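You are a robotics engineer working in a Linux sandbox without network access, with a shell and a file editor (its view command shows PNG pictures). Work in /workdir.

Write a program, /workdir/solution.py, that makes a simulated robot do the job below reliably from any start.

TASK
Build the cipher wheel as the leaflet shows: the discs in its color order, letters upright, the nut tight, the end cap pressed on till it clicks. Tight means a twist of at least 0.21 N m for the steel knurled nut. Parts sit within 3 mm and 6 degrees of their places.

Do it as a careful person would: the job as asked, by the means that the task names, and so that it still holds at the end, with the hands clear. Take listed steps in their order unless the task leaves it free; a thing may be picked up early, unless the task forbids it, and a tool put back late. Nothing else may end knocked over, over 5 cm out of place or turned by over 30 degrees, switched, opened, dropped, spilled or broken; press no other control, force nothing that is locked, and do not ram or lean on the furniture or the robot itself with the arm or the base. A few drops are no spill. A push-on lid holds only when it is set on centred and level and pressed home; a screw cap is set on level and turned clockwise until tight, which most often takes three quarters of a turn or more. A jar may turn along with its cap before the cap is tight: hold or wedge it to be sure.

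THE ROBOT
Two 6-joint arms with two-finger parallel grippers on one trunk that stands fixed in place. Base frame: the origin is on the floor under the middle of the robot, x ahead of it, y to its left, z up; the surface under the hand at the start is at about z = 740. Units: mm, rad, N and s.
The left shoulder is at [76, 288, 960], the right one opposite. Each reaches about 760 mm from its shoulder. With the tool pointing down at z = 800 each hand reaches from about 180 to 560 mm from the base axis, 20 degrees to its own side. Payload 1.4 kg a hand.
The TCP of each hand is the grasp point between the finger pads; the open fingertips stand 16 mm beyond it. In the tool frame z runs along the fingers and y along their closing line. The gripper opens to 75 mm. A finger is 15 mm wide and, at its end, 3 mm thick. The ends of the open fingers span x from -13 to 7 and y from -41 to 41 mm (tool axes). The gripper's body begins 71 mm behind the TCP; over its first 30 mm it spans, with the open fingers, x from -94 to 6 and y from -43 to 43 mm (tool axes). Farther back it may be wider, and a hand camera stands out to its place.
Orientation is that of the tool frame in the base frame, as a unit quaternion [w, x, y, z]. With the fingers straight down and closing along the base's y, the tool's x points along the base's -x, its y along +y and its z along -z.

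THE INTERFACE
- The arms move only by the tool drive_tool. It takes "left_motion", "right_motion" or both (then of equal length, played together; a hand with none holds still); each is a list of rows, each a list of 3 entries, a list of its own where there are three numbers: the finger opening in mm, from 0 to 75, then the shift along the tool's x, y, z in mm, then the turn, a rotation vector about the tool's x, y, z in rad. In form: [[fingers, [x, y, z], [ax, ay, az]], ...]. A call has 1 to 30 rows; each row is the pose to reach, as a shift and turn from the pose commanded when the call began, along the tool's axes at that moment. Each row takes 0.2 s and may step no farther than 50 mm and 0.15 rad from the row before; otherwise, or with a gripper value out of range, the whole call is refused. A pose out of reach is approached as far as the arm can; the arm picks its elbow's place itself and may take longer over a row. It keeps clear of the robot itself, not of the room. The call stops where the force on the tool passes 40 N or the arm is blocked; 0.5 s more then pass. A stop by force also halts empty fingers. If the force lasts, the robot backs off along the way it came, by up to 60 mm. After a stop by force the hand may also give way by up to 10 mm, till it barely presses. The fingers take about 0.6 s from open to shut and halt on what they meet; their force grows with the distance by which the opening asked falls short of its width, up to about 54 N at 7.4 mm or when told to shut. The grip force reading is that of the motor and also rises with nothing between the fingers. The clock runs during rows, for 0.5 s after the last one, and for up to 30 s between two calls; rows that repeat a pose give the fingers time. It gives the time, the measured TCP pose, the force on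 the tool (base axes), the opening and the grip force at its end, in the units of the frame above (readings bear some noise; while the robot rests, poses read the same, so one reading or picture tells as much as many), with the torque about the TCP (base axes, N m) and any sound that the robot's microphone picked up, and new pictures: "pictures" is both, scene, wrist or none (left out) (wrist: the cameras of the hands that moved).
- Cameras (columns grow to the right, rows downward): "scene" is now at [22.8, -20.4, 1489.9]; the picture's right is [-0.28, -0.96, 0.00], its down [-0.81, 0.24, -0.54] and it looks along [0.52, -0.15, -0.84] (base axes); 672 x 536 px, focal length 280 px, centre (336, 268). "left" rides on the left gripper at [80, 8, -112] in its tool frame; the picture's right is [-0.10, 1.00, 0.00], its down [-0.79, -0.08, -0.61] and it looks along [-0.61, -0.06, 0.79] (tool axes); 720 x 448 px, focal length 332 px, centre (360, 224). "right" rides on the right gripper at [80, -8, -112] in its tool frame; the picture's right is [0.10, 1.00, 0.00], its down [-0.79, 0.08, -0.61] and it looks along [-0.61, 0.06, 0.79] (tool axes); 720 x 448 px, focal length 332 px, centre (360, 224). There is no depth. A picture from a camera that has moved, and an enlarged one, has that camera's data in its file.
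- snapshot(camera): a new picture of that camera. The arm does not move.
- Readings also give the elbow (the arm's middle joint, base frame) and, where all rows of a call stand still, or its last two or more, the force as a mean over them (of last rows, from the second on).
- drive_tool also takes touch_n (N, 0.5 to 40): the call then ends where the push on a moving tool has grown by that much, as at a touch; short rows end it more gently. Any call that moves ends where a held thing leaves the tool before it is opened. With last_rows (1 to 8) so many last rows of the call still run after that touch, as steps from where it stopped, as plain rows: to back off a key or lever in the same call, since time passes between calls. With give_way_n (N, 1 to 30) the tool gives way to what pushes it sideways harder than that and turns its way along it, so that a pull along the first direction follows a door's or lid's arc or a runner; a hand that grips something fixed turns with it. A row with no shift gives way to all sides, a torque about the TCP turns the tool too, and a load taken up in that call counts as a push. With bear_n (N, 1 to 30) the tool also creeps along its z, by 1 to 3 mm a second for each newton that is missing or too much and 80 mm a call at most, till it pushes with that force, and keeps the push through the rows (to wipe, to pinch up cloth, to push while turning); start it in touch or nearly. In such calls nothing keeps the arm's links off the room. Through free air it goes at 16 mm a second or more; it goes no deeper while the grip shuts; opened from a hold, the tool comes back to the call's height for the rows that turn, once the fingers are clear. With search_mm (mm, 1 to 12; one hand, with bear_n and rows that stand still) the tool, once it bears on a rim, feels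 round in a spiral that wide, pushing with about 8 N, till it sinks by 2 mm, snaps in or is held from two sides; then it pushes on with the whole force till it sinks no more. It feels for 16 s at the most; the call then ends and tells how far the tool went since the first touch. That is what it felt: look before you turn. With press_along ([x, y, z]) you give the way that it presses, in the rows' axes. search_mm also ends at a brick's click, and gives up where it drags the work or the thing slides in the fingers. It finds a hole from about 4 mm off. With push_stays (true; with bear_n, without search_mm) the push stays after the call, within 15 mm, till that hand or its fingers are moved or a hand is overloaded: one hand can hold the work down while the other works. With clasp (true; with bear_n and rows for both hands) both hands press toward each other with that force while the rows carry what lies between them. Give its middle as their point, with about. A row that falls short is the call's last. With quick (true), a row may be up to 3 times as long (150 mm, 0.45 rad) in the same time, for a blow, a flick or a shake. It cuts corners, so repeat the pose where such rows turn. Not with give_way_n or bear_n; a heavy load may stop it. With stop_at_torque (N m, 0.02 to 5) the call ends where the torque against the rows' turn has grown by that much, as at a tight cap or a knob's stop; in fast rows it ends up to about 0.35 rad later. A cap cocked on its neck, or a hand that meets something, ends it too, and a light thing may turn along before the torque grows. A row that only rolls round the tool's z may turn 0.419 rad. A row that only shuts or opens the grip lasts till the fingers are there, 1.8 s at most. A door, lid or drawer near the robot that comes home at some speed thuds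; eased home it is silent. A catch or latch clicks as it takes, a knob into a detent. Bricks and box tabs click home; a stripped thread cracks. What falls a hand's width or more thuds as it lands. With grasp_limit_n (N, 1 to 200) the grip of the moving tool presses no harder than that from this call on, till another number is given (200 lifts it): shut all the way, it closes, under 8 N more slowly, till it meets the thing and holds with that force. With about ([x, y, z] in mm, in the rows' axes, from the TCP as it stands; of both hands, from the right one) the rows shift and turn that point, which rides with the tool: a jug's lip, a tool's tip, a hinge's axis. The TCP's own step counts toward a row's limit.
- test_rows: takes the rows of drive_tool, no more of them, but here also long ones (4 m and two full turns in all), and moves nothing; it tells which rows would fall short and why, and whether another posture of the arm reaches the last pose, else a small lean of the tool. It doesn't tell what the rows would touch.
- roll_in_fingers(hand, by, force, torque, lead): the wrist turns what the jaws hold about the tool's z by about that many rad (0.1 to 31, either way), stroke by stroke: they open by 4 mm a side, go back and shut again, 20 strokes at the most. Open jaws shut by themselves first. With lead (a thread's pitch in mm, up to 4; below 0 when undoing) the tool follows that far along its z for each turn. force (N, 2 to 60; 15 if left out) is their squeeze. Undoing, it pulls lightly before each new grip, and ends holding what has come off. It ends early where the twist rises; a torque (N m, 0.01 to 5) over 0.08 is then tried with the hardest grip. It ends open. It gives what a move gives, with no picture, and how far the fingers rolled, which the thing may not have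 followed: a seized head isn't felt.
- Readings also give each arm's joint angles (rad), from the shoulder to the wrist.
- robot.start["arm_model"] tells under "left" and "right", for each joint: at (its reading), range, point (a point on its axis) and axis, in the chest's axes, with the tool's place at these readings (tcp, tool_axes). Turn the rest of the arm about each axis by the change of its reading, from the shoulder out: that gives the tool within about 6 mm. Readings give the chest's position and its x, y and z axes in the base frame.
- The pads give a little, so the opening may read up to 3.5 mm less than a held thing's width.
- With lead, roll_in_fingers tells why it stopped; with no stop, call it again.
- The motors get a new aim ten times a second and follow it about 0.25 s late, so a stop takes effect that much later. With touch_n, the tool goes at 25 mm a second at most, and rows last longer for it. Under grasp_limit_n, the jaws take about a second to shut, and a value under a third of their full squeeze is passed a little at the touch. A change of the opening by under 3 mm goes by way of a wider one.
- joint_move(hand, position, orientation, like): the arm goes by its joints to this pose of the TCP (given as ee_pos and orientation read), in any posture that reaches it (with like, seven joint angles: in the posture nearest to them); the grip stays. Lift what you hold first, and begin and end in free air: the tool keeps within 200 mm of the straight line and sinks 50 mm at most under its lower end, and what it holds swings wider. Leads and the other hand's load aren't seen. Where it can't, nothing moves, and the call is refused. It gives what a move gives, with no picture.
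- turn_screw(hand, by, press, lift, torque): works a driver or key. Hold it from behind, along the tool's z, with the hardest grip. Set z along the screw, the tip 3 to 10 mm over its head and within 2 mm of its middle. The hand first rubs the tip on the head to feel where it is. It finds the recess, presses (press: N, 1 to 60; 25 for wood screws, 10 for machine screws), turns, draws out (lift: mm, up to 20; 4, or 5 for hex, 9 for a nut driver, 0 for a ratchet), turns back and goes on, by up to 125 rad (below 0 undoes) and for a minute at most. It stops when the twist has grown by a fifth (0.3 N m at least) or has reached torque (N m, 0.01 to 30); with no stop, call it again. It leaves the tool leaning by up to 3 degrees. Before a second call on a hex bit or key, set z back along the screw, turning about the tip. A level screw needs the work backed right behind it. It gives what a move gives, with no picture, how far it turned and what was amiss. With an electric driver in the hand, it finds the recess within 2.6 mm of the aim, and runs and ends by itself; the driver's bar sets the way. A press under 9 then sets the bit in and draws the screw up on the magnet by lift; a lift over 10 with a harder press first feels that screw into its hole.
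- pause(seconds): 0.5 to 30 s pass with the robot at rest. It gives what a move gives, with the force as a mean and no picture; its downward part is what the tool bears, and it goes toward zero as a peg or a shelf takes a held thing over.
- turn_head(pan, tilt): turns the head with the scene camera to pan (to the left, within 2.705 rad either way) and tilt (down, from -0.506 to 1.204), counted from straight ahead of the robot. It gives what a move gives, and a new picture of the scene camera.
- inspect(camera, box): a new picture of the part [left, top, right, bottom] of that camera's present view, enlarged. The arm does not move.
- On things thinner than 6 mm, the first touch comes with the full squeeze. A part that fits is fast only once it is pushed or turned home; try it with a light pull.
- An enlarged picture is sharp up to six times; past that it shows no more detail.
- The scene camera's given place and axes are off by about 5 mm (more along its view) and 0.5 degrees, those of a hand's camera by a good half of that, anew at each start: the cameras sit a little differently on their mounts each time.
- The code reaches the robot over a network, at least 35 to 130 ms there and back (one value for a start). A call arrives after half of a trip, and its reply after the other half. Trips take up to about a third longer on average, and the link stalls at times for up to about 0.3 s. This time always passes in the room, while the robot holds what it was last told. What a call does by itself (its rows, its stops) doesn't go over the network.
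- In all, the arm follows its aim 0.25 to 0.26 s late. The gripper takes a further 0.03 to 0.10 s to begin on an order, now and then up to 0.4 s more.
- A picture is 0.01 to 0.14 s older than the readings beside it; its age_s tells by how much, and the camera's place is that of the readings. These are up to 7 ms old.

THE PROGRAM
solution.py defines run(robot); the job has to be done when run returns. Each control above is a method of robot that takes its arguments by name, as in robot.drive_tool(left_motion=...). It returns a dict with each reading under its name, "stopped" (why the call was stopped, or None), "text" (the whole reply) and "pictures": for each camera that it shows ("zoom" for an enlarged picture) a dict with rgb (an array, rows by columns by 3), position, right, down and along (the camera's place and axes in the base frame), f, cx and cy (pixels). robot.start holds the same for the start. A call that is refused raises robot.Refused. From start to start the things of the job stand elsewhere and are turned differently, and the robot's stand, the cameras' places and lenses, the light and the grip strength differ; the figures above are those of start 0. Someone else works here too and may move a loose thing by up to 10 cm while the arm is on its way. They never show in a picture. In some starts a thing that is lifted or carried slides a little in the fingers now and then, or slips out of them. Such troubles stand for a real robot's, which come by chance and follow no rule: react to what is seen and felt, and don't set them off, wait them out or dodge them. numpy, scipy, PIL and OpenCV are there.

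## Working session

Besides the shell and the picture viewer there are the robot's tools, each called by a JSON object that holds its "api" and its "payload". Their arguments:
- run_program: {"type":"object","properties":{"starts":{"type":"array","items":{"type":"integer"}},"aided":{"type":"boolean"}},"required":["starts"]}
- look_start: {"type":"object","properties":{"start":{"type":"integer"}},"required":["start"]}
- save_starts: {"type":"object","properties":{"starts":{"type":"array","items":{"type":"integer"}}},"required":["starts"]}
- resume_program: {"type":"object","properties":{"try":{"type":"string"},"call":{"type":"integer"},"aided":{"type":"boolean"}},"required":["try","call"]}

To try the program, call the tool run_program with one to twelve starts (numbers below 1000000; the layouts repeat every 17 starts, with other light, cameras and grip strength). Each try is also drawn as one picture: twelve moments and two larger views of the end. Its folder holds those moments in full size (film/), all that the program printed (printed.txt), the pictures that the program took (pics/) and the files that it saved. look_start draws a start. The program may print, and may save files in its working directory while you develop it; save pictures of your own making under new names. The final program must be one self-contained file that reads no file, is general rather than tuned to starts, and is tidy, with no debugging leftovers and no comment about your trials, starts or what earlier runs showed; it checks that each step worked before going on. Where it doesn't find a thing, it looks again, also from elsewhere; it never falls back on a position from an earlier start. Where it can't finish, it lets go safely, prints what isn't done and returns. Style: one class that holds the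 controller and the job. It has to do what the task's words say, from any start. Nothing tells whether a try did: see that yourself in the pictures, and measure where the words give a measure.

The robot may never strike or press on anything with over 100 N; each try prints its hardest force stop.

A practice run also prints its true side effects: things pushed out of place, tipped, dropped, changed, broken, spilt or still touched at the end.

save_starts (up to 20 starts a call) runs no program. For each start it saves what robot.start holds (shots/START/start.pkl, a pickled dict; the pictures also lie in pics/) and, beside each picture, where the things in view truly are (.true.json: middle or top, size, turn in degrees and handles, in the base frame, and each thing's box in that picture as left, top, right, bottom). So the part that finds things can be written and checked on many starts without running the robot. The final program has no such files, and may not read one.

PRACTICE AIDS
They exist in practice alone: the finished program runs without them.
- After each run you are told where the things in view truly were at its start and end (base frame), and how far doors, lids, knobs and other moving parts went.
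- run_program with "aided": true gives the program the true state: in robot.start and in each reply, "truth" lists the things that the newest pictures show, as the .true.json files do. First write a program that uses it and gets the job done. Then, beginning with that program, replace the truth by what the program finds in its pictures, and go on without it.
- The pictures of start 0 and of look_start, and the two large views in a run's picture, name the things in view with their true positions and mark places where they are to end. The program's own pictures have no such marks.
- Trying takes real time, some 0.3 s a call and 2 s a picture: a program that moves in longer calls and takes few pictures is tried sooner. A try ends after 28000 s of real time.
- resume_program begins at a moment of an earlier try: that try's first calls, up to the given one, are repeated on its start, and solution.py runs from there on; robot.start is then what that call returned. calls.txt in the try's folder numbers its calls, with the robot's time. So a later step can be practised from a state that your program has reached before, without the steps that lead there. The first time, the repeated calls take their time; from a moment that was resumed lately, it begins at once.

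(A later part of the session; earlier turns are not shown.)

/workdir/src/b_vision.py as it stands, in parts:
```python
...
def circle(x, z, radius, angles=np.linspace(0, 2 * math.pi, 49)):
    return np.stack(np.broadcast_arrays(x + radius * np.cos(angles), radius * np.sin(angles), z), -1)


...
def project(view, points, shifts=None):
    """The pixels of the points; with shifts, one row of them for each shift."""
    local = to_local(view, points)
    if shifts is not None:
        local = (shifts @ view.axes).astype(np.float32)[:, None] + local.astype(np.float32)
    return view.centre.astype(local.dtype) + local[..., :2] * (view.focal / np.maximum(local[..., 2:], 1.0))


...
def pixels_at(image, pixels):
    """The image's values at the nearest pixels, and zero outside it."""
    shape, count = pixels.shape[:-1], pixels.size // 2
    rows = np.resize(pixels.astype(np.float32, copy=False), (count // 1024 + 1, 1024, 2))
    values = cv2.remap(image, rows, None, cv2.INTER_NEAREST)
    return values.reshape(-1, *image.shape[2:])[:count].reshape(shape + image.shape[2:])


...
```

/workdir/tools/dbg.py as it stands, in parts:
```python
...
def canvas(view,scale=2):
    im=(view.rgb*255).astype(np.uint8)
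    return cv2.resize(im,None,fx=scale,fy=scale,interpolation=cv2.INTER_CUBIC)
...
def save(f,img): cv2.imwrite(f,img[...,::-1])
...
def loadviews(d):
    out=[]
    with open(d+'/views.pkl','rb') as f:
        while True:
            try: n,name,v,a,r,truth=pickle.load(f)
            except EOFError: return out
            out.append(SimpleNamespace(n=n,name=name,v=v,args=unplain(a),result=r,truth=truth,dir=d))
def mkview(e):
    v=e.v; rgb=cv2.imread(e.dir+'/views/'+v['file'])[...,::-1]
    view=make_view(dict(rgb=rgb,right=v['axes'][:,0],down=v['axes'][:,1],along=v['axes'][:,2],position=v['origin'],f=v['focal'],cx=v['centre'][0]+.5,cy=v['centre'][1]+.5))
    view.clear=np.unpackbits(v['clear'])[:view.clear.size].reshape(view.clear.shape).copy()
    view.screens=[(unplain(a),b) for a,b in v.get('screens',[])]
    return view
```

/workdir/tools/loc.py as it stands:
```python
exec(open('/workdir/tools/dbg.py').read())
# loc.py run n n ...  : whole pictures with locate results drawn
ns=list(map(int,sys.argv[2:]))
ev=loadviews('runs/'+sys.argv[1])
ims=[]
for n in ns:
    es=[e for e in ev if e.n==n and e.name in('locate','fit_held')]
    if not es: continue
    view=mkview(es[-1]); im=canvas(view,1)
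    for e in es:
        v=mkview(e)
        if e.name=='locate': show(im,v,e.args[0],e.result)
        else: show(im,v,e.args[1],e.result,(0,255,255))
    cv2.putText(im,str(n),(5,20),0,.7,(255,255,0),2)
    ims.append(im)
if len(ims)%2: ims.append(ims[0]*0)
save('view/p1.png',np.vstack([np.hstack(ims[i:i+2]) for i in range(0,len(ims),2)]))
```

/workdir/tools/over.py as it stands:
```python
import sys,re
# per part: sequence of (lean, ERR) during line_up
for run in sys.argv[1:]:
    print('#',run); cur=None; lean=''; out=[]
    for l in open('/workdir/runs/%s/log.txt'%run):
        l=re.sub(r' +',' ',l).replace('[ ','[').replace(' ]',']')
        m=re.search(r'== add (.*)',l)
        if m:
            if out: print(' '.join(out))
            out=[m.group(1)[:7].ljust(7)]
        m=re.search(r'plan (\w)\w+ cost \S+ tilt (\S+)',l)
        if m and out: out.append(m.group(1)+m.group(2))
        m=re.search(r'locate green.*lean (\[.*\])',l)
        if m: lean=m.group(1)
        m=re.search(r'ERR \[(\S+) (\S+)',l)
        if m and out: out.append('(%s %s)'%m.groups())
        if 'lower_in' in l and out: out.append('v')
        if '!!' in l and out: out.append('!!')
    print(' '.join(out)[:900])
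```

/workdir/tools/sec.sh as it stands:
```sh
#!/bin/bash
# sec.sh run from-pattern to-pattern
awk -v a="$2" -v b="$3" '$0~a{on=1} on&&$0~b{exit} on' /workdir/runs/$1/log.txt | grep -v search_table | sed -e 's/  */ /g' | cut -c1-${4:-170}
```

View /workdir/view/p1.png

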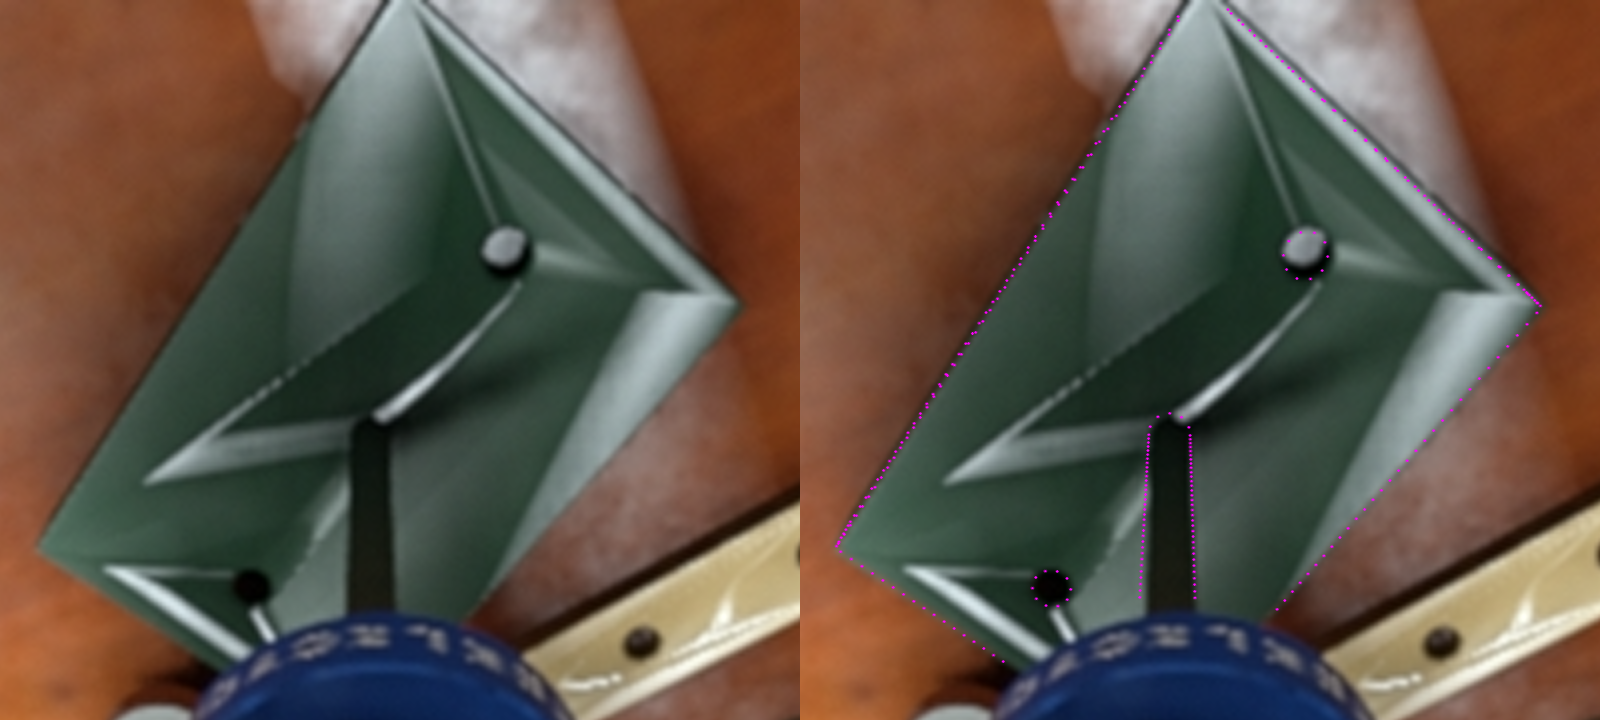

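```bash
cd /workdir && grep -n 'search_table\|==\|!!' runs/018_start36/log.txt | sed -e 's/  */ /g' | awk '$2<75' | grep -i 'yellow\|orange\|==\|!!' | cut -c1-150 | head -40; tools/sec.sh 018_start36 'add yellow' 'line_up' 200 | head -20
```

```text
1: 0 0.0 == survey
14: 7 12.2 search_table yellow 0.1s
15: 7 12.2 search_table yellow 0.1s
22: 7 12.2 search_table orange 0.16@697,524 0.15@604,433 0.3s
23: 7 12.2 search_table orange 0.67@362,81 0.20@570,-316 0.3s
30: 7 12.2 == get_ready
43: 10 34.2 == survey
53: 14 41.8 search_table yellow 0.49@362,81 0.1s
54: 14 41.8 search_table yellow 0.1s
61: 14 41.8 search_table orange 0.18@697,524 0.15@473,290 0.3s
62: 14 41.8 search_table orange 0.21@572,-316 0.18@620,-333 0.3s
70: 14 41.8 == relay white disc
108: 34 110.6 == add blue disc
141: 45 139.3 == add yellow disc
146: 47 147.6 search_table yellow 0.0s
151: 49 150.8 search_table yellow 0.0s
183: 60 177.6 !! add the yellow disc is not seen in its place
184: 60 177.6 == back_off
187: 62 179.9 == survey
196: 67 186.6 search_table yellow 0.1s
197: 67 186.6 search_table yellow 0.1s
204: 67 186.6 search_table orange 0.16@473,290 0.14@696,524 0.2s
205: 67 186.6 search_table orange 0.21@572,-316 0.18@621,-334 0.2s
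212: 67 186.6 == add yellow disc
230: 73 210.8 search_table yellow 0.1s
233: 74 213.8 search_table yellow 0.1s
 45 139.3 == add yellow disc
 45 139.3 plan right cost 4.8 tilt 25 take yaw 150
 46 146.2 drive r 18 [384.4 62.3 878.2] gap 65.8 F [-2.4, -1.7, -0.8] M [0.03, 0.04, -0.04] 
 47 147.6 drive r 4 [371.7 82.6 808.2] gap 65.8 F [-1.2, -0.3, -0.6] M [-0.03, 0.0, -0.01] 
 47 147.6 locate yellow m 0.29 q 0.72 d [-4.4 -1.8 1.6] yaw -0.0 lean [0.6 0.6] 0.2s
 47 147.6 - grasp right yellow disc
 48 148.9 drive r 2 [366.6 81.8 781.1] gap 65.8 F [-2.0, -2.6, -0.7] M [-0.04, -0.04, 0.02] 
 49 150.8 drive r 6 {'touch_n': 4} [367.1 81.7 761.3] gap 65.8 F [-0.3, -0.6, 0.6] M [-0.03, 0.01, -0.01] TOUCH row 6 
 49 150.8 locate yellow m 0.24 q 0.54 d [ 1. 1.2 -0.5] yaw -0.0 lean [0.5 0.7] 0.1s
 50 152.8 drive r 2 [366.9 82.9 762.8] gap 46.9 F [0.9, 0.0, -0.5] M [0.01, -0.02, -0.01] 
 51 154.1 drive r 4 [367.4 83.3 789. ] gap 46.9 F [0.1, -0.2, -0.3] M [0.0, 0.0, -0.01] 
 51 154.1 fit_held m 0.24 q 0.63 d [-1.3 0.1 -0.1] rot [-0.6 -0.3 1. ] 0.2s
 51 154.1 put yaw (48, 1.7)
 52 162.0 drive r 18 [404. -19.9 942.8] gap 46.9 F [-0.4, 0.1, -0.4] M [-0.01, -0.01, 0.02] 
 53 163.2 drive r 3 [414.4 -25.6 923.1] gap 46.9 F [0.0, 0.1, -0.1] M [0.01, -0.01, 0.01] 
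```

```bash
cd /workdir && tools/sec.sh 018_start43 'site' 'add blue' 210 | grep -v 'locate\|lean' | head -75
```

```text
 13 41.9 site [410. 0. 740.] from [476.5 -3. 740. ] []
 13 41.9 plan left cost 1.8 tilt 15 take yaw -33
 14 53.7 drive l 18 [473.7 7.9 863.4] gap 50.1 F [-1.2, 0.9, -0.8] M [0.03, 0.01, 0.03] 
 14 53.7 - grasp left foot
 15 54.9 drive l 1 [473. 3.2 862.4] gap 50.1 F [-1.6, 1.2, -0.2] M [0.0, 0.01, 0.01] 
 16 56.2 drive l 4 {'touch_n': 4} [471.4 3.3 842.4] gap 50.1 F [2.2, -1.1, 0.2] M [0.01, 0.05, 0.01] 
 17 58.0 drive l 2 [475.4 4. 844.8] gap 7.5 F [1.3, -1.4, 1.7] M [0.07, 0.08, 0.08] 
 18 59.6 drive l 5 [470.7 7.8 876.4] gap 7.5 F [-1.7, 0.7, -12.4] M [0.01, -0.05, 0.01] 
 18 59.6 - put_down left
 18 59.6 put yaw (-33, 0.6)
 19 61.2 drive l 4 [415.7 4.9 882.6] gap 5.3 F [2.6, 0.7, -0.7] M [-0.21, 0.02, 0.01] 
 20 62.3 drive l 11 {'touch_n': 10} [415.9 5.8 882.1] gap 5.3 F [-0.8, 1.8, -0.4] M [-0.23, -0.02, 0.0] TOUCH row 3 
 21 63.5 drive l 11 {'touch_n': 14} [416. 6. 882.3] gap 5.3 F [1.7, -0.1, 0.1] M [-0.23, 0.05, -0.02] TOUCH row 3 
 21 63.5 !! put_down something is under the foot
 21 63.5 == back_off
 22 64.7 drive l 3 [409.9 9.9 897.5] gap 5.3 F [-1.8, 1.1, -13.3] M [-0.08, -0.04, 0.0] 
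 22 64.7 == survey
 23 68.7 drive l 15 [180.7 434.1 940.9] gap 5.4 F [3.8, -2.9, -12.5] M [-0.11, -0.39, 0.06] 
 23 68.7 !! survey the left arm does not get where it is sent
 23 68.7 == back_off
 24 69.8 drive l 3 [181.6 442.4 963. ] gap 5.4 F [2.9, -1.2, -15.3] M [0.08, -0.34, 0.03] 
 24 69.8 == survey
 25 71.1 drive l 3 [170.5 438.1 952.1] gap 6.0 F [6.8, -0.8, -8.1] M [-0.1, -0.61, 0.11] 
 28 72.3 == get_ready
 28 72.3 - put_down left
 28 72.3 put yaw (-33, 1.9)
 29 84.1 drive l 17 [385.7 47.8 880.6] gap 0.2 F [1.0, -0.8, 0.8] M [0.0, 0.05, -0.01] stopped in row 17 (left hand): the force on the tool passed its limit at 46 N (the readings are from after the stop); the c
 29 84.1 !! put_down the foot has slipped out of the fingers
 29 84.1 == back_off
 30 85.1 drive l 1 [389. 42.7 878.3] gap 8.0 F [-0.6, 1.2, 0.4] M [0.03, -0.02, -0.01] 
 31 86.2 drive l 3 [390.5 42.5 901.4] gap 8.0 F [-0.6, -0.1, -0.5] M [0.0, -0.01, 0.0] 
 31 86.2 == survey
 32 90.0 drive l 15 [152.8 435.5 947.6] gap 8.0 F [-1.2, -0.4, 0.0] M [0.01, 0.01, 0.0] 
 35 91.1 == get_ready
 35 91.1 site [375.6 65.9 740. ] from [375.6 65.9 740. ] []
```

```bash
cd /workdir && python3 - <<'EOF'
exec(open('/workdir/tools/dbg.py').read())
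ev=loadviews('runs/018_start36')
ims=[]
for n in (7,14):
    es=[e for e in ev if e.n==n and e.name=='search_table']
    for e in es[:1]:
        v=mkview(e); ims.append(canvas(v,1))
        for t in e.truth:
            if 'cipher disc' in t['name']:
                c=np.array(t['centre'],float); c[2]=752
                P=c+circle(0,0,15,np.arange(12)*math.pi/6)
                h=pixels_at(v.hsv,project(v,P)); print(n,t['name'][:7],np.median(h,0),h[:,0].min(),h[:,0].max())
e=[e for e in ev if e.n==47 and e.name=='locate'][0]; v=mkview(e); a=canvas(v,1)
ims.append(np.pad(a,((0,536-448),(0,0),(0,0))))
save('view/p1.png',np.hstack(ims)[:, :])
for t in e.truth:
    if 'cipher disc' in t['name']:
        c=np.array(t['centre'],float); c[2]=752
        P=c+circle(0,0,15,np.arange(12)*math.pi/6)
        h=pixels_at(v.hsv,project(v,P)); print(47,t['name'][:7],np.median(h,0),h[:,0].min(),h[:,0].max())
EOF
```

```text
7 blue ci [0. 0. 0.] 0.0 0.0
7 yellow  [59.85  0.23  1.  ] 38.39443 60.39926
7 red cip [6.   0.3  0.98] 3.7562423 11.377731
7 white c [128.87   0.     1.  ] 0.0 357.00833
7 purple  [273.14   0.44   0.84] 270.55765 326.84692
7 orange  [41.5   0.34  0.99] 36.926266 57.48728
7 teal ci [179.93   0.34   0.98] 171.13545 180.19124
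14 blue ci [0. 0. 0.] 0.0 0.0
14 yellow  [59.7   0.23  1.  ] 38.04495 60.885155
14 red cip [5.95 0.3  0.98] 3.436442 11.765148
14 white c [73.89  0.    1.  ] 0.0 317.6057
14 purple  [273.2    0.44   0.84] 270.43005 326.4748
14 orange  [41.83  0.34  1.  ] 36.855057 57.340923
14 teal ci [179.96   0.34   0.98] 171.88464 180.5378
47 blue ci [0. 0. 0.] 0.0 0.0
47 yellow  [0. 0. 0.] 0.0 0.0
47 red cip [14.67  0.43  1.  ] 2.1054137 359.74014
47 white c [0. 0. 0.] 0.0 0.0
47 purple  [0. 0. 0.] 0.0 0.0
47 orange  [23.48  0.76  0.89] 21.005417 27.907173
47 teal ci [179.72   0.4    1.  ] 23.303013 180.2225
```

View /workdir/view/p1.png

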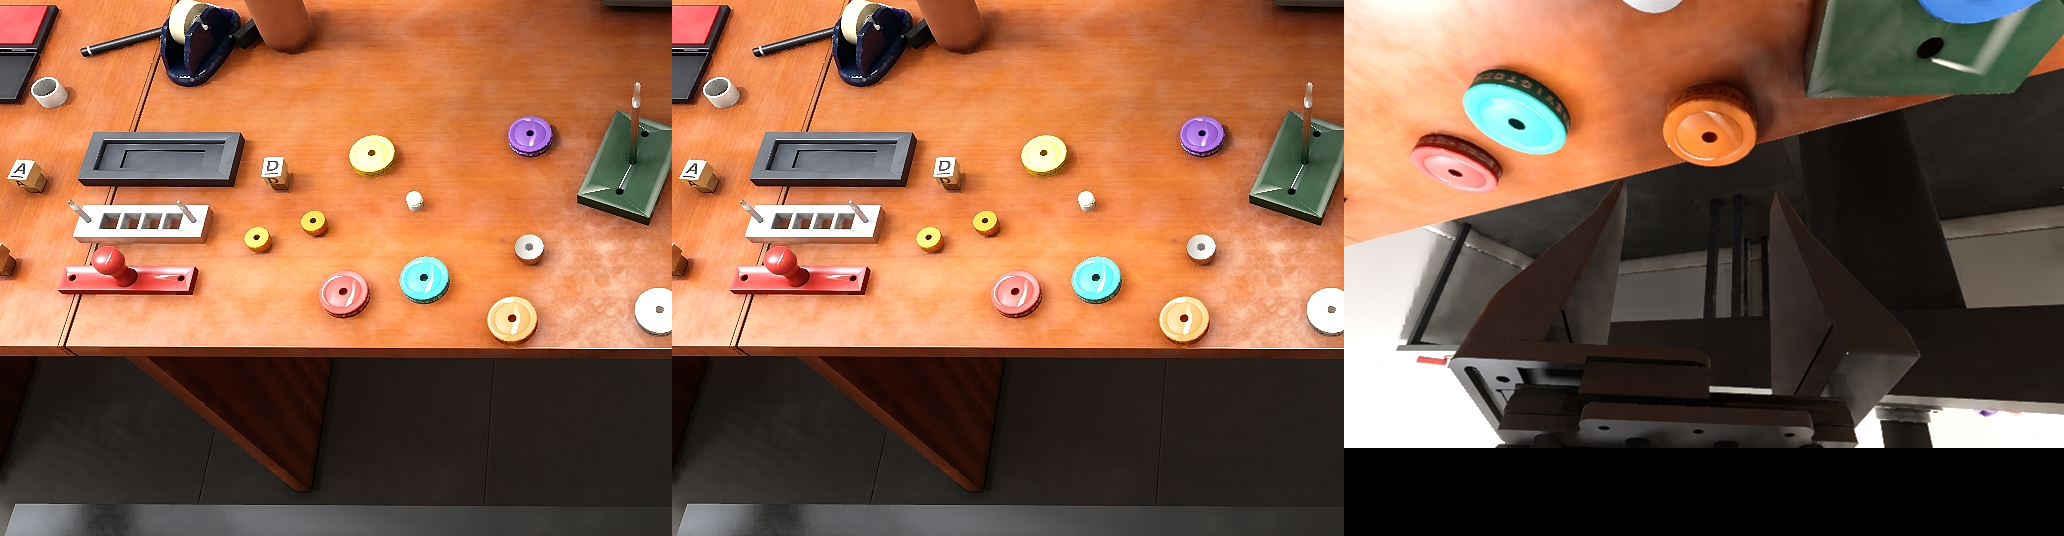

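```bash
cd /workdir && tools/sec.sh 018_start43 'add bridge' 'END' 190 | grep -v 'locate green' | head -64
```

```text
196 453.3 == add bridge
196 453.3 plan left cost 7.3 tilt 25 take yaw -98
197 460.5 drive r 18 [ 159.1 -426.4 957.8] gap 19.8 F [-0.4, -0.8, 0.6] M [0.02, 0.03, 0.0] 
198 461.2 drive r 1 [ 153.5 -436.7 950.1] gap 19.8 F [0.0, -0.3, 0.2] M [-0.02, -0.01, 0.0] 
199 465.6 drive l 18 [350.3 240.6 981.4] gap 45.2 F [0.2, -0.8, 0.1] M [0.03, 0.0, -0.02] 
200 468.0 drive l 9 [434.8 157.5 804.4] gap 45.2 F [-1.2, 0.3, 0.3] M [0.0, 0.04, -0.01] 
200 468.0 locate maple m 0.74 q 0.79 d [-4.4 -0.4 -2.8] yaw 2.7 lean [ 1.4 -0.1] 0.3s
200 468.0 - grasp left bridge
201 469.3 drive l 2 [428.1 153.3 776.1] gap 45.2 F [0.8, 0.1, -0.2] M [-0.02, 0.0, -0.03] 
202 470.7 drive l 6 {'touch_n': 4} [426.9 151.3 766.7] gap 45.2 F [-0.3, 0.7, 0.4] M [-0.12, 0.09, -0.04] TOUCH row 4 
203 471.9 drive l 4 {'touch_n': 8} [426. 150.4 765.5] gap 45.2 F [-0.3, 2.4, 2.4] M [-0.3, 0.16, -0.12] TOUCH row 3 
203 471.9 !! grasp the fingers do not get down beside the bridge
203 471.9 == back_off
204 472.9 drive l 1 [427.2 150.8 766.7] gap 53.0 F [0.6, 1.0, 3.1] M [-0.24, 0.17, -0.05] 
205 474.1 drive l 3 [427.4 151.8 789.5] gap 53.1 F [1.0, -1.0, -1.2] M [-0.02, 0.02, -0.02] 
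205 474.1 == survey
206 478.4 drive l 18 [236.9 352.4 981.5] gap 53.1 F [0.1, -0.1, 0.1] M [0.03, -0.02, 0.0] 
207 480.6 drive l 8 [155.2 438.4 952.4] gap 53.1 F [-0.1, -1.8, -1.5] M [0.0, 0.0, 0.0] 
210 481.8 == add bridge
210 481.8 plan left cost 7.3 tilt 25 take yaw -95
211 495.5 drive l 18 [ 267.1 155.6 1000.3] gap 45.4 F [-0.9, 0.6, 0.0] M [-0.02, 0.02, -0.01] 
212 497.8 drive l 9 [435. 157.1 805.5] gap 45.4 F [-1.6, 0.2, 0.4] M [0.05, 0.0, -0.03] 
212 497.8 locate maple m 0.75 q 0.81 d [-5.7 0.3 0.5] yaw 0.2 lean [ 1.1 -0.1] 0.3s
212 497.8 - grasp left bridge
213 499.3 drive l 2 [430.6 157.3 774.7] gap 45.4 F [-0.5, -0.2, 0.3] M [0.02, 0.02, 0.04] 
214 501.0 drive l 6 {'touch_n': 4} [430.2 157.1 759.4] gap 45.3 F [0.6, -0.3, 2.0] M [-0.01, 0.07, -0.01] TOUCH row 6 
214 501.0 locate maple m 0.53 q 0.63 d [ 5.5 0.8 -2.2] yaw 0.0 lean [-0.4 0.4] 0.2s
215 502.9 drive l 2 [434.5 157.4 760.1] gap 23.5 F [-1.1, -0.2, 0.7] M [0.05, -0.01, -0.01] 
216 504.3 drive l 4 [436. 157.8 786.3] gap 23.4 F [0.1, 0.0, -0.7] M [0.03, -0.02, 0.01] 
216 504.3 fit_held m 0.14 q 0.24 d [-1. 0.1 -0.2] rot [ 0. 0.5 -1.2] 0.3s
216 504.3 put yaw (13, 5.0)
217 512.6 drive l 18 [ 422.2 85.6 1063.5] gap 0.0 F [-1.5, 0.0, -0.3] M [-0.03, -0.03, 0.04] stopped in row 16 (left hand): the held thing left the tool; the commanded pose is now the measur
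217 512.6 !! add the bridge has slipped out of the fingers
217 512.6 == back_off
218 513.6 drive l 1 [ 422.3 86. 1063.6] gap 8.1 F [-0.6, -0.5, 0.4] M [0.02, -0.01, 0.02] 
219 514.7 drive l 3 [ 422.9 85.8 1088.3] gap 8.1 F [-1.9, 1.0, -0.7] M [0.01, 0.0, -0.01] 
219 514.7 == survey
220 519.2 drive l 14 [156. 440.3 950.5] gap 8.1 F [0.9, -0.3, -0.4] M [-0.03, 0.06, 0.03] 
223 520.3 == add bridge
223 520.3 plan left cost 15.5 tilt 0 take yaw -12
224 532.2 drive l 18 [485.9 97.2 813.8] gap 44.9 F [-3.2, 1.1, 1.0] M [-0.03, -0.03, -0.01] 
225 533.2 drive l 2 [497.3 91.5 805.1] gap 44.9 F [-2.4, 1.6, 0.1] M [-0.02, 0.0, 0.01] 
225 533.2 locate maple m 0.63 q 0.64 d [-4.4 -2.8 3.2] yaw -0.1 lean [0.4 0.3] 0.3s
225 533.2 - grasp left bridge
226 534.5 drive l 2 [490.4 90.9 778. ] gap 44.9 F [0.0, 0.2, 0.7] M [-0.01, 0.01, 0.0] 
227 536.4 drive l 6 {'touch_n': 4} [489.7 90.4 758.3] gap 44.9 F [0.4, -0.3, 0.1] M [0.0, 0.02, 0.02] TOUCH row 6 
227 536.4 locate maple m 0.54 q 0.62 d [ 5.5 -0. -0.1] yaw -0.1 lean [ 1.1 -0.9] 0.2s
228 537.8 drive l 2 [496.8 89.5 762.7] gap 23.4 F [-1.4, 0.9, 0.5] M [-0.01, 0.04, 0.0] 
229 539.2 drive l 4 [496.5 89.1 786.1] gap 23.4 F [-0.1, 0.5, -0.5] M [-0.01, -0.01, -0.02] 
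229 539.2 fit_held SLID m 0.69 q 0.79 d [0.8 0.1 0.4] rot [-0.1 7.6 -0.5] 0.3s
229 539.2 put yaw (17, 1.7)
230 545.8 drive l 16 [363.2 81.8 921.5] gap 23.4 F [0.8, -0.1, 0.2] M [0.0, 0.03, -0.01] 
230 545.8 - line_up left bridge
230 545.8 fit_held m 0.68 q 0.78 d [ 0. -0. 0.3] rot [-0. -0. -0.] 0.3s
230 545.8 OVER est [ 5.8 6.2 157.3] true [ -1. 2. 155.] tilt 8 ERR [6.7 4.3 2.3]
231 548.3 drive l 3 [358.4 74.2 912. ] gap 23.4 F [-1.6, 1.7, -0.8] M [-0.05, 0.02, 0.01] 
231 548.3 fit_held m 0.64 q 0.79 d [ 0.1 -0. 0.2] rot [-0. -0. 0.] 0.3s
231 548.3 OVER est [ 3.5 2.5 145.8] true [ -6. -5. 145.] tilt 7 ERR [9.5 7.7 0.8]
232 550.2 drive l 3 [355.4 70.8 913. ] gap 23.4 F [-0.5, 1.0, -0.7] M [0.02, 0.0, 0.02] 
232 550.2 fit_held m 0.68 q 0.78 d [-0.1 -0. 0.2] rot [ 0. -0. 0.] 0.3s
232 550.2 OVER est [ 2.6 1.4 152.9] true [ -9. -8. 146.] tilt 7 ERR [11.5 9.5 6.9]
233 551.8 drive l 2 [352.4 70.9 906.9] gap 23.4 F [0.3, -0.4, 0.1] M [0.01, 0.02, -0.01] 
233 551.8 fit_held m 0.62 q 0.73 d [-0.2 -0. 0.3] rot [ 0. -0. 0.] 0.3s
233 551.8 OVER est [ -5.6 -2.7 147. ] true [-12. -7. 140.] tilt 7 ERR [6.3 4.4 7. ]
```

{"api": "save_starts", "payload": {"starts": [1000,1001,1002,1003,1004,1005,1006,1007,1008,1009,1010,1011,1012,1013,1014,1015,1016,1017,1018,1019]}}

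```text
shots/1000: start.pkl, pics/000_scene.true.json, pics/000_right.true.json, pics/000_left.true.json
shots/1001: start.pkl, pics/000_scene.true.json, pics/000_right.true.json, pics/000_left.true.json
shots/1002: start.pkl, pics/000_scene.true.json, pics/000_right.true.json, pics/000_left.true.json
shots/1003: start.pkl, pics/000_scene.true.json, pics/000_right.true.json, pics/000_left.true.json
shots/1004: start.pkl, pics/000_scene.true.json, pics/000_right.true.json, pics/000_left.true.json
shots/1005: start.pkl, pics/000_scene.true.json, pics/000_right.true.json, pics/000_left.true.json
shots/1006: start.pkl, pics/000_scene.true.json, pics/000_right.true.json, pics/000_left.true.json
shots/1007: start.pkl, pics/000_scene.true.json, pics/000_right.true.json, pics/000_left.true.json
shots/1008: start.pkl, pics/000_scene.true.json, pics/000_right.true.json, pics/000_left.true.json
shots/1009: start.pkl, pics/000_scene.true.json, pics/000_right.true.json, pics/000_left.true.json
shots/1010: start.pkl, pics/000_scene.true.json, pics/000_right.true.json, pics/000_left.true.json
shots/1011: start.pkl, pics/000_scene.true.json, pics/000_right.true.json, pics/000_left.true.json
shots/1012: start.pkl, pics/000_scene.true.json, pics/000_right.true.json, pics/000_left.true.json
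shots/1013: start.pkl, pics/000_scene.true.json, pics/000_right.true.json, pics/000_left.true.json
shots/1014: start.pkl, pics/000_scene.true.json, pics/000_right.true.json, pics/000_left.true.json
shots/1015: start.pkl, pics/000_scene.true.json, pics/000_right.true.json, pics/000_left.true.json
shots/1016: start.pkl, pics/000_scene.true.json, pics/000_right.true.json, pics/000_left.true.json
shots/1017: start.pkl, pics/000_scene.true.json, pics/000_right.true.json, pics/000_left.true.json
shots/1018: start.pkl, pics/000_scene.true.json, pics/000_right.true.json, pics/000_left.true.json
shots/1019: start.pkl, pics/000_scene.true.json, pics/000_right.true.json, pics/000_left.true.json
```

```bash
cd /workdir && python3 tools/loc.py 018_start43 200 214 216 230 231 233; tools/sec.sh 018_start43 '^229' '^237' 190 | grep 'locate green'; grep 'lean.*shift' runs/018_start43/log.txt; python3 tools/over.py 018_start43 | cut -c1-250
```

```text
230 545.8 locate green m 0.25 q 0.43 d [-9.6 -1.1 1.1] yaw 2.5 lean [ 0.7 -1.4] 0.4s
230 545.8 locate green m 0.18 q 0.34 d [-0.4 -5.5 -1.1] yaw -2.9 lean [-0.3 -2.6] 0.3s
231 548.3 locate green m 0.34 q 0.48 d [-4.3 0.5 2. ] yaw -2.0 lean [ 0.6 -1.5] 0.4s
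232 550.2 locate green m 0.35 q 0.52 d [-2.2 0.1 -6.1] yaw -0.5 lean [ 0.1 -0.7] 0.3s
233 551.8 locate green m 0.28 q 0.55 d [ 2.1 0.5 -1.2] yaw -0.2 lean [ 0.4 -0.3] 0.3s
233 551.8 locate green m 0.31 q 0.44 d [ 3.3 -0.4 -0.2] yaw -0.9 lean [-0.1 -0.3] 0.4s
234 554.4 locate green m 0.40 q 0.55 d [-2.9 -2.6 1.7] yaw -6.1 lean [-2.6 -0.9] 0.4s
235 556.6 locate green m 0.33 q 0.49 d [ 1.2 -0.9 -0.6] yaw 0.4 lean [-1.1 0.3] 0.4s
235 556.6 locate green m 0.27 q 0.54 d [ 2.6 1. -1.4] yaw 1.1 lean [ 1.1 -1. ] 0.4s
  6  20.2     lean [-0.1  0.7  0.3] shift [ 0.  -6.7  2.2]
  8  32.1     lean [ 2.6 -1.8 -1.3] shift [-5.1  1.9  1.2]
# 018_start43
blue di l0 (8.4 0.7) (7.7 1.1) v
yellow  l5 l5 l15 (6.5 2.8) (6.9 3.1) (6.8 3.1) v
red dis l5 (8.9 0.7) (7.8 0.6) (7.9 1.1) (8.1 1.) (7.8 0.8) v
white d l25 (6.3 6.6) (4.5 7.) (4.4 6.3) v (2.6 9.9) (5.1 5.9) (4.8 6.4) (5.4 6.) v (4.4 6.) (4.7 6.3) v (4.1 7.) (5. 6.5) (5.1 6.5) v (4.4 6.6) (5.1 6.3) (5.2 5.9) v (5.4 3.) (6.2 3.2) (6.3 2.8) v (4.1 4.6) (4. 5.1) (4.5 5.3) (5. 4.8) (4. 4.8) v
purple  l10 (5.8 1.4) (5.4 1.4) v
orange  l5 (7.4 0.6) (6.7 0.7) (6.4 0.6) v
teal di l5 (6.8 1.1) (5.3 1.8) (5.3 1.5) (11.3 -0.3) (11.6 -0.1) (11.5 -0.6) v (11.2 -0.2) (11.9 0.) v (11.9 -0.5) (11.6 -0.5) (12. -0.3) v
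first p r20 (-0.2 -0.2) (1.3 -0.3) (1.4 0.1) (1.3 0.3) (1.4 0.1) (1.8 -0.1) v
second  r10 r10 (-2.7 -0.6) (-2. -0.6) (-2.8 -1.5) (-2.5 -0.7) (-2.9 -0.7) (-1.9 -1.3) v
bridge  l25 !!
bridge  l25 !!
bridge  l0 (6.7 4.3) (9.5 7.7) (11.5 9.5) (6.3 4.4) (17.3 10.5) (18.8 9.8) v (21. 9.5) (21.9 10.3) (21.7 8.2) v (22.5 7.7) (23.1 8.8) (23.3 8.5) v (23.6 7.5) (28.1 11.7) (28.5 11.7) (30.3 12.9) (29.9 14.3) v (31.6 15.1) (28.7 16.5) (24.8 16.2) (23.1 
bridge  (8.6 5.4) (8.7 6.3) (5.7 6.6) (3.9 4.3) (4.1 5.2) (4.1 5.2) v (4. 3.7) (7.1 4.7) (6.8 5.6) (8. 6.8) v (8.3 6.4) (4.1 3.8) (3.6 4.5) (2.6 3.6) (3. 3.6) (4.1 3.7) v (2.5 3.8) (1.4 2.1) (0.5 2.3) (1.3 2.7) (1. 1.7) v (1.4 1.9) (0.8 1.8) (0.5 1.9
```

View /workdir/view/p1.png

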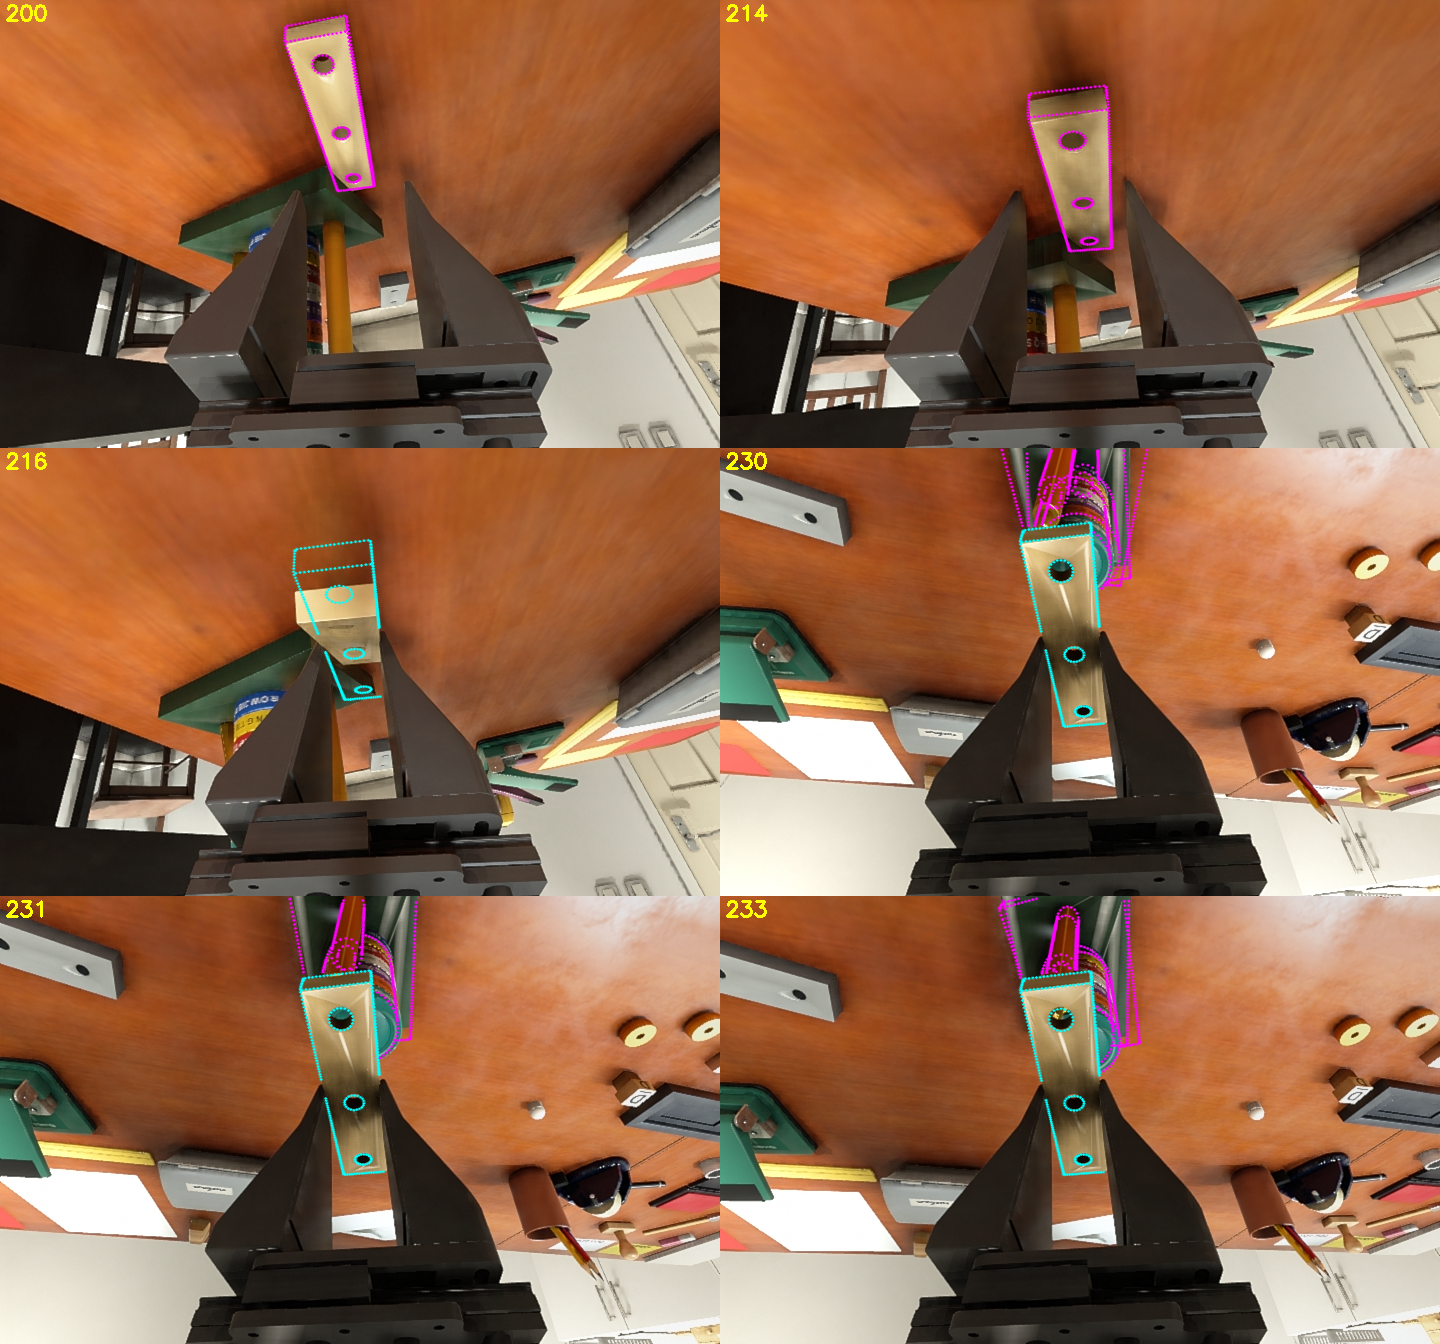

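```bash
cd /workdir && grep 'fit_fingertips' runs/018_start*/log.txt | cut -c1-120; tools/sec.sh 018_start43 'add blue' 'add yellow' 190 | head -40; python3 tools/loc.py 018_start43 40 42 43 44
```

```text
runs/018_start36/log.txt:  8  23.9     fit_fingertips q 0.78 [-4.   1.2 -0.6] 0.2s
runs/018_start36/log.txt: 10  34.2     fit_fingertips q 0.88 [-1.  -0.2 -1. ] 0.2s
runs/018_start37/log.txt:  7  21.4     fit_fingertips q 0.86 [ 3.4  1.6 -0.9] 0.2s
runs/018_start37/log.txt:  9  31.7     fit_fingertips q 0.81 [ 2.9 -0.1 -1.5] 0.2s
runs/018_start38/log.txt:  7  25.6     fit_fingertips q 0.88 [ 4.   0.5 -0.3] 0.2s
runs/018_start38/log.txt: 10  41.1     fit_fingertips q 0.90 [ 0.4 -0.5  1.5] 0.2s
runs/018_start40/log.txt:  8  23.5     fit_fingertips q 0.78 [-5.1 -0.1  2.3] 0.2s
runs/018_start40/log.txt: 10  33.5     fit_fingertips q 0.79 [-1.2  3.9 -2. ] 0.2s
runs/018_start42/log.txt:  6  19.9     fit_fingertips q 0.87 [-2.  -2.7  3.2] 0.2s
runs/018_start42/log.txt:  8  29.3     fit_fingertips q 0.90 [4.7 0.5 2.9] 0.2s
runs/018_start43/log.txt:  6  20.2     fit_fingertips q 0.82 [-1.8 -3.2 -2.3] 0.2s
runs/018_start43/log.txt:  8  32.1     fit_fingertips q 0.79 [ 1.4  0.4 -0.5] 0.2s
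runs/018_start44/log.txt:  8  23.0     fit_fingertips q 0.87 [ 2.2 -0.9 -1.9] 0.2s
runs/018_start44/log.txt: 10  32.8     fit_fingertips q 0.88 [ 3.  -4.  -3.1] 0.2s
runs/018_start52/log.txt:  7  26.4     fit_fingertips q 0.85 [ 0.3 -0.6  3.8] 0.2s
runs/018_start52/log.txt: 10  40.8     fit_fingertips q 0.90 [ 1.  -0.6 -0.9] 0.2s
 35 91.1 == add blue disc
 35 91.1 plan left cost 2.9 tilt 0 take yaw -180
 36 111.1 drive l 18 [367.1 254.2 949.8] gap 65.9 F [-0.2, -0.1, -0.6] M [0.0, 0.0, 0.0] 
 37 115.3 drive l 18 [ 283. -163.3 813.6] gap 65.9 F [0.0, -2.1, 0.0] M [-0.02, 0.02, 0.02] 
 38 116.3 drive l 2 [ 276.8 -174.8 806.3] gap 65.9 F [0.3, -1.1, -0.7] M [0.0, -0.04, 0.01] 
 38 116.3 locate blue m 0.72 q 0.72 d [ 2.4 -4.6 4.2] yaw 0.0 lean [-0.2 0.1] 0.2s
 38 116.3 - grasp left blue disc
 39 117.6 drive l 2 [ 272.9 -181.7 781.7] gap 65.9 F [-0.3, 0.0, 0.7] M [0.03, -0.03, -0.01] 
 40 119.5 drive l 6 {'touch_n': 4} [ 272.9 -181.7 762.7] gap 65.9 F [0.0, 1.6, 0.5] M [0.02, 0.0, 0.01] TOUCH row 6 
 40 119.5 locate blue m 0.71 q 0.85 d [-0.6 0. -0.4] yaw 0.0 lean [-0.4 0.3] 0.1s
 41 121.3 drive l 2 [ 274. -181.6 764.5] gap 46.8 F [1.0, -0.7, 0.2] M [0.0, 0.04, 0.04] 
 42 122.7 drive l 4 [ 274.2 -181.7 791.5] gap 46.8 F [0.6, 0.1, -0.7] M [-0.02, 0.01, -0.03] 
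 42 122.7 fit_held m 0.52 q 0.68 d [ 0.9 0. -0.3] rot [-0. 0.3 0. ] 0.2s
 42 122.7 put yaw (-46, 0.7)
 43 132.7 drive l 18 [269.1 -18.4 972.9] gap 46.7 F [1.9, -1.5, -0.1] M [0.01, 0.02, 0.0] 
 44 134.5 drive l 6 [374.2 74.5 924. ] gap 46.7 F [0.0, 0.1, -0.6] M [0.0, 0.04, 0.03] 
 44 134.5 - line_up left blue disc
 44 134.5 fit_held m 0.70 q 0.78 d [ 0.1 0. -0.1] rot [ 0. -0.1 0. ] 0.2s
 44 134.5 locate green m 0.51 q 0.84 d [ 2.3 1. -0.2] yaw -0.2 lean [-4.8 -1.4] 0.2s
 44 134.5 OVER est [ 10.9 3.5 159.7] true [ 3. 3. 164.] tilt 1 ERR [ 8.4 0.7 -4.3]
 45 136.3 drive l 4 [362.9 70.5 908.3] gap 46.8 F [1.4, -0.4, 0.6] M [0.0, 0.04, -0.02] 
 45 136.3 fit_held m 0.68 q 0.78 d [ 0.1 0.1 -0.1] rot [-0. -0.1 0. ] 0.2s
 45 136.3 locate green m 0.55 q 0.85 d [ 1.9 0.4 -0.8] yaw -0.1 lean [-0.2 -0.2] 0.1s
 45 136.3 OVER est [ -0.3 0.1 144.8] true [ -8. -1. 146.] tilt 5 ERR [ 7.7 1.1 -1.2]
 45 136.3 - lower_in left blue disc
 46 138.9 drive l 16 {'touch_n': 5} [365.5 69.7 881.4] gap 46.7 F [-0.1, 0.3, -1.0] M [0.01, -0.06, -0.02] TOUCH row 8 
 47 141.7 drive l 11 {'touch_n': 9} [368.2 70. 831.6] gap 46.7 F [0.2, -0.5, 1.4] M [0.02, 0.0, 0.02] 
 47 141.7 - release left
 48 142.7 drive l 1 [363.2 71.1 830.2] gap 62.8 F [0.1, 0.2, 0.2] M [0.0, -0.05, -0.02] 
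 49 144.4 drive l 6 [362.7 71.7 916.2] gap 62.8 F [1.3, -0.5, 0.9] M [0.02, -0.01, 0.01] 
 49 144.4 - confirm_seated blue disc left
 49 144.4 locate green m 0.58 q 0.81 d [-1. -0.6 0.5] yaw 0.1 lean [ 0.3 -0.1] 0.3s
 49 144.4 showing 0.72 0.0s
```

View /workdir/view/p1.png

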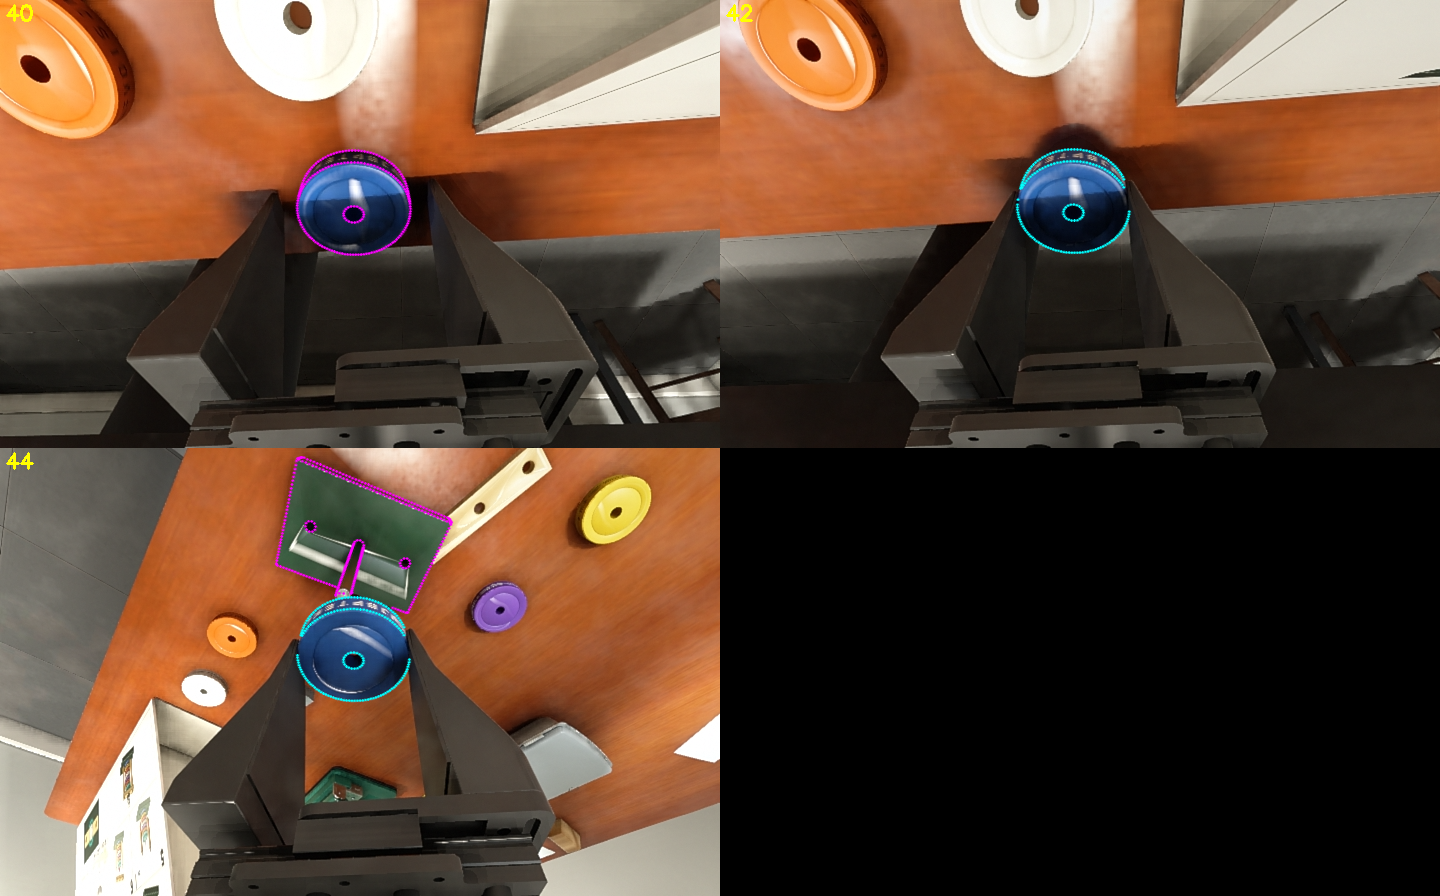

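```bash
cd /workdir && cat tools/body2.py; ls runs | tr '\n' ' '; ls dev; head -c 1500 runs/017*/printed.txt
```

```text
exec(open('/workdir/tools/dbg.py').read())
arm=SimpleNamespace(side=-1,lean=np.eye(3),shift=np.zeros(3))
d=np.load('dev/body.npy'); err=[]
for p in d:
    P=np.tile(p,(300,1)); P[:,0]=np.arange(330,30,-1); m=reach_margin(arm,P)
    ok=np.nonzero(m>0)[0]
    if not len(ok): continue
    k=ok[0]; bad=np.nonzero(m[k:]<0)[0]; x=P[k+bad[0],0] if len(bad) else 30
    err.append(x-p[0])
    if x-p[0]<-4: print(p[:3],np.degrees(p[3:5]),x)
print(np.percentile(err,[0,10,50,90,100]))
002_start1 003_start3 004_start3 005_start5 006_start5 007_start5 008_start5 009_start5 010_start5 011_start5 012_start5 013_start17 013_start18 013_start19 013_start20 013_start21 013_start23 014_start22 014_start31 014_start34 014_start35 015_start34 016_start22 016_start24 016_start34 016_start35 017_start35 018_start36 018_start37 018_start38 018_start40 018_start42 018_start43 018_start44 018_start52 base.py
body.npy
e1.py
e2.py
e3.py
e4.py
e4lib.py
e5.py
e6.py
e7.py
e8.py
vis0.py
right hand would fall short: row 2 (row 2: the arm would meet the robot's body; short by 166.0 mm and 0.0 rad; no clear posture reaches the last pose from here)
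```

```bash
cd /workdir && grep -h -B3 'slipped' runs/018_start{52,42}/log.txt | sed -e 's/  */ /g' | cut -c1-260; grep -c SLID runs/018_start*/log.txt; grep SLID runs/018_start{52,42,37,38,44,36}/log.txt | sed -e 's/  */ /g' | cut -c1-150 | head -30
```

```text
 73 209.8 locate orange m 0.48 q 0.62 d [ 0.7 -0.4 -0.2] yaw -0.0 lean [0.7 0.3] 0.1s
 74 211.7 drive l 2 [246.4 -17.8 759.7] gap 46.1 F [0.2, -0.3, 0.4] M [0.03, -0.03, 0.06] 
 75 214.0 drive l 4 [246.8 -18. 785.9] gap 0.1 F [-0.4, 0.1, 0.3] M [-0.01, -0.03, -0.01] stopped in row 4 (left hand): the held thing left the tool; the commanded pose is now the measured one 
 75 214.0 !! grasp the orange disc has slipped out of the fingers
--
161 400.7 fit_held m 0.65 q 0.83 d [-0.5 0.1 -0.1] rot [ 0.3 0.7 -0.2] 0.2s
161 400.7 put yaw (-50, 2.3)
162 405.0 drive r 16 [ 443.8 -102.9 940.8] gap 0.0 F [0.9, 1.0, -0.1] M [-0.02, -0.02, -0.03] stopped in row 11 (right hand): the held thing left the tool; the commanded pose is now the measured one ['heard: thud']
162 405.0 !! add the bridge has slipped out of the fingers
--
185 458.8 locate steel m 0.71 q 0.79 d [1.6 0.7 0.3] yaw 0.0 lean [-0.7 -0. ] 0.1s
186 460.2 drive l 2 [512.5 55.9 766.2] gap 29.1 F [-1.5, 0.8, -0.9] M [-0.01, 0.01, -0.02] 
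187 461.6 drive l 4 [513.3 54.2 795.6] gap 0.0 F [-0.5, 0.6, -0.5] M [0.01, 0.02, 0.02] 
187 461.6 !! grasp the nut has slipped out of the fingers
runs/018_start36/log.txt:0
runs/018_start37/log.txt:1
runs/018_start38/log.txt:0
runs/018_start40/log.txt:0
runs/018_start42/log.txt:0
runs/018_start43/log.txt:6
runs/018_start44/log.txt:0
runs/018_start52/log.txt:0
runs/018_start37/log.txt:106 273.0 fit_held SLID m 0.50 q 0.56 d [-2.3 0. -3.7] rot [-0.3 -0.7 0.2] 0.2s
```

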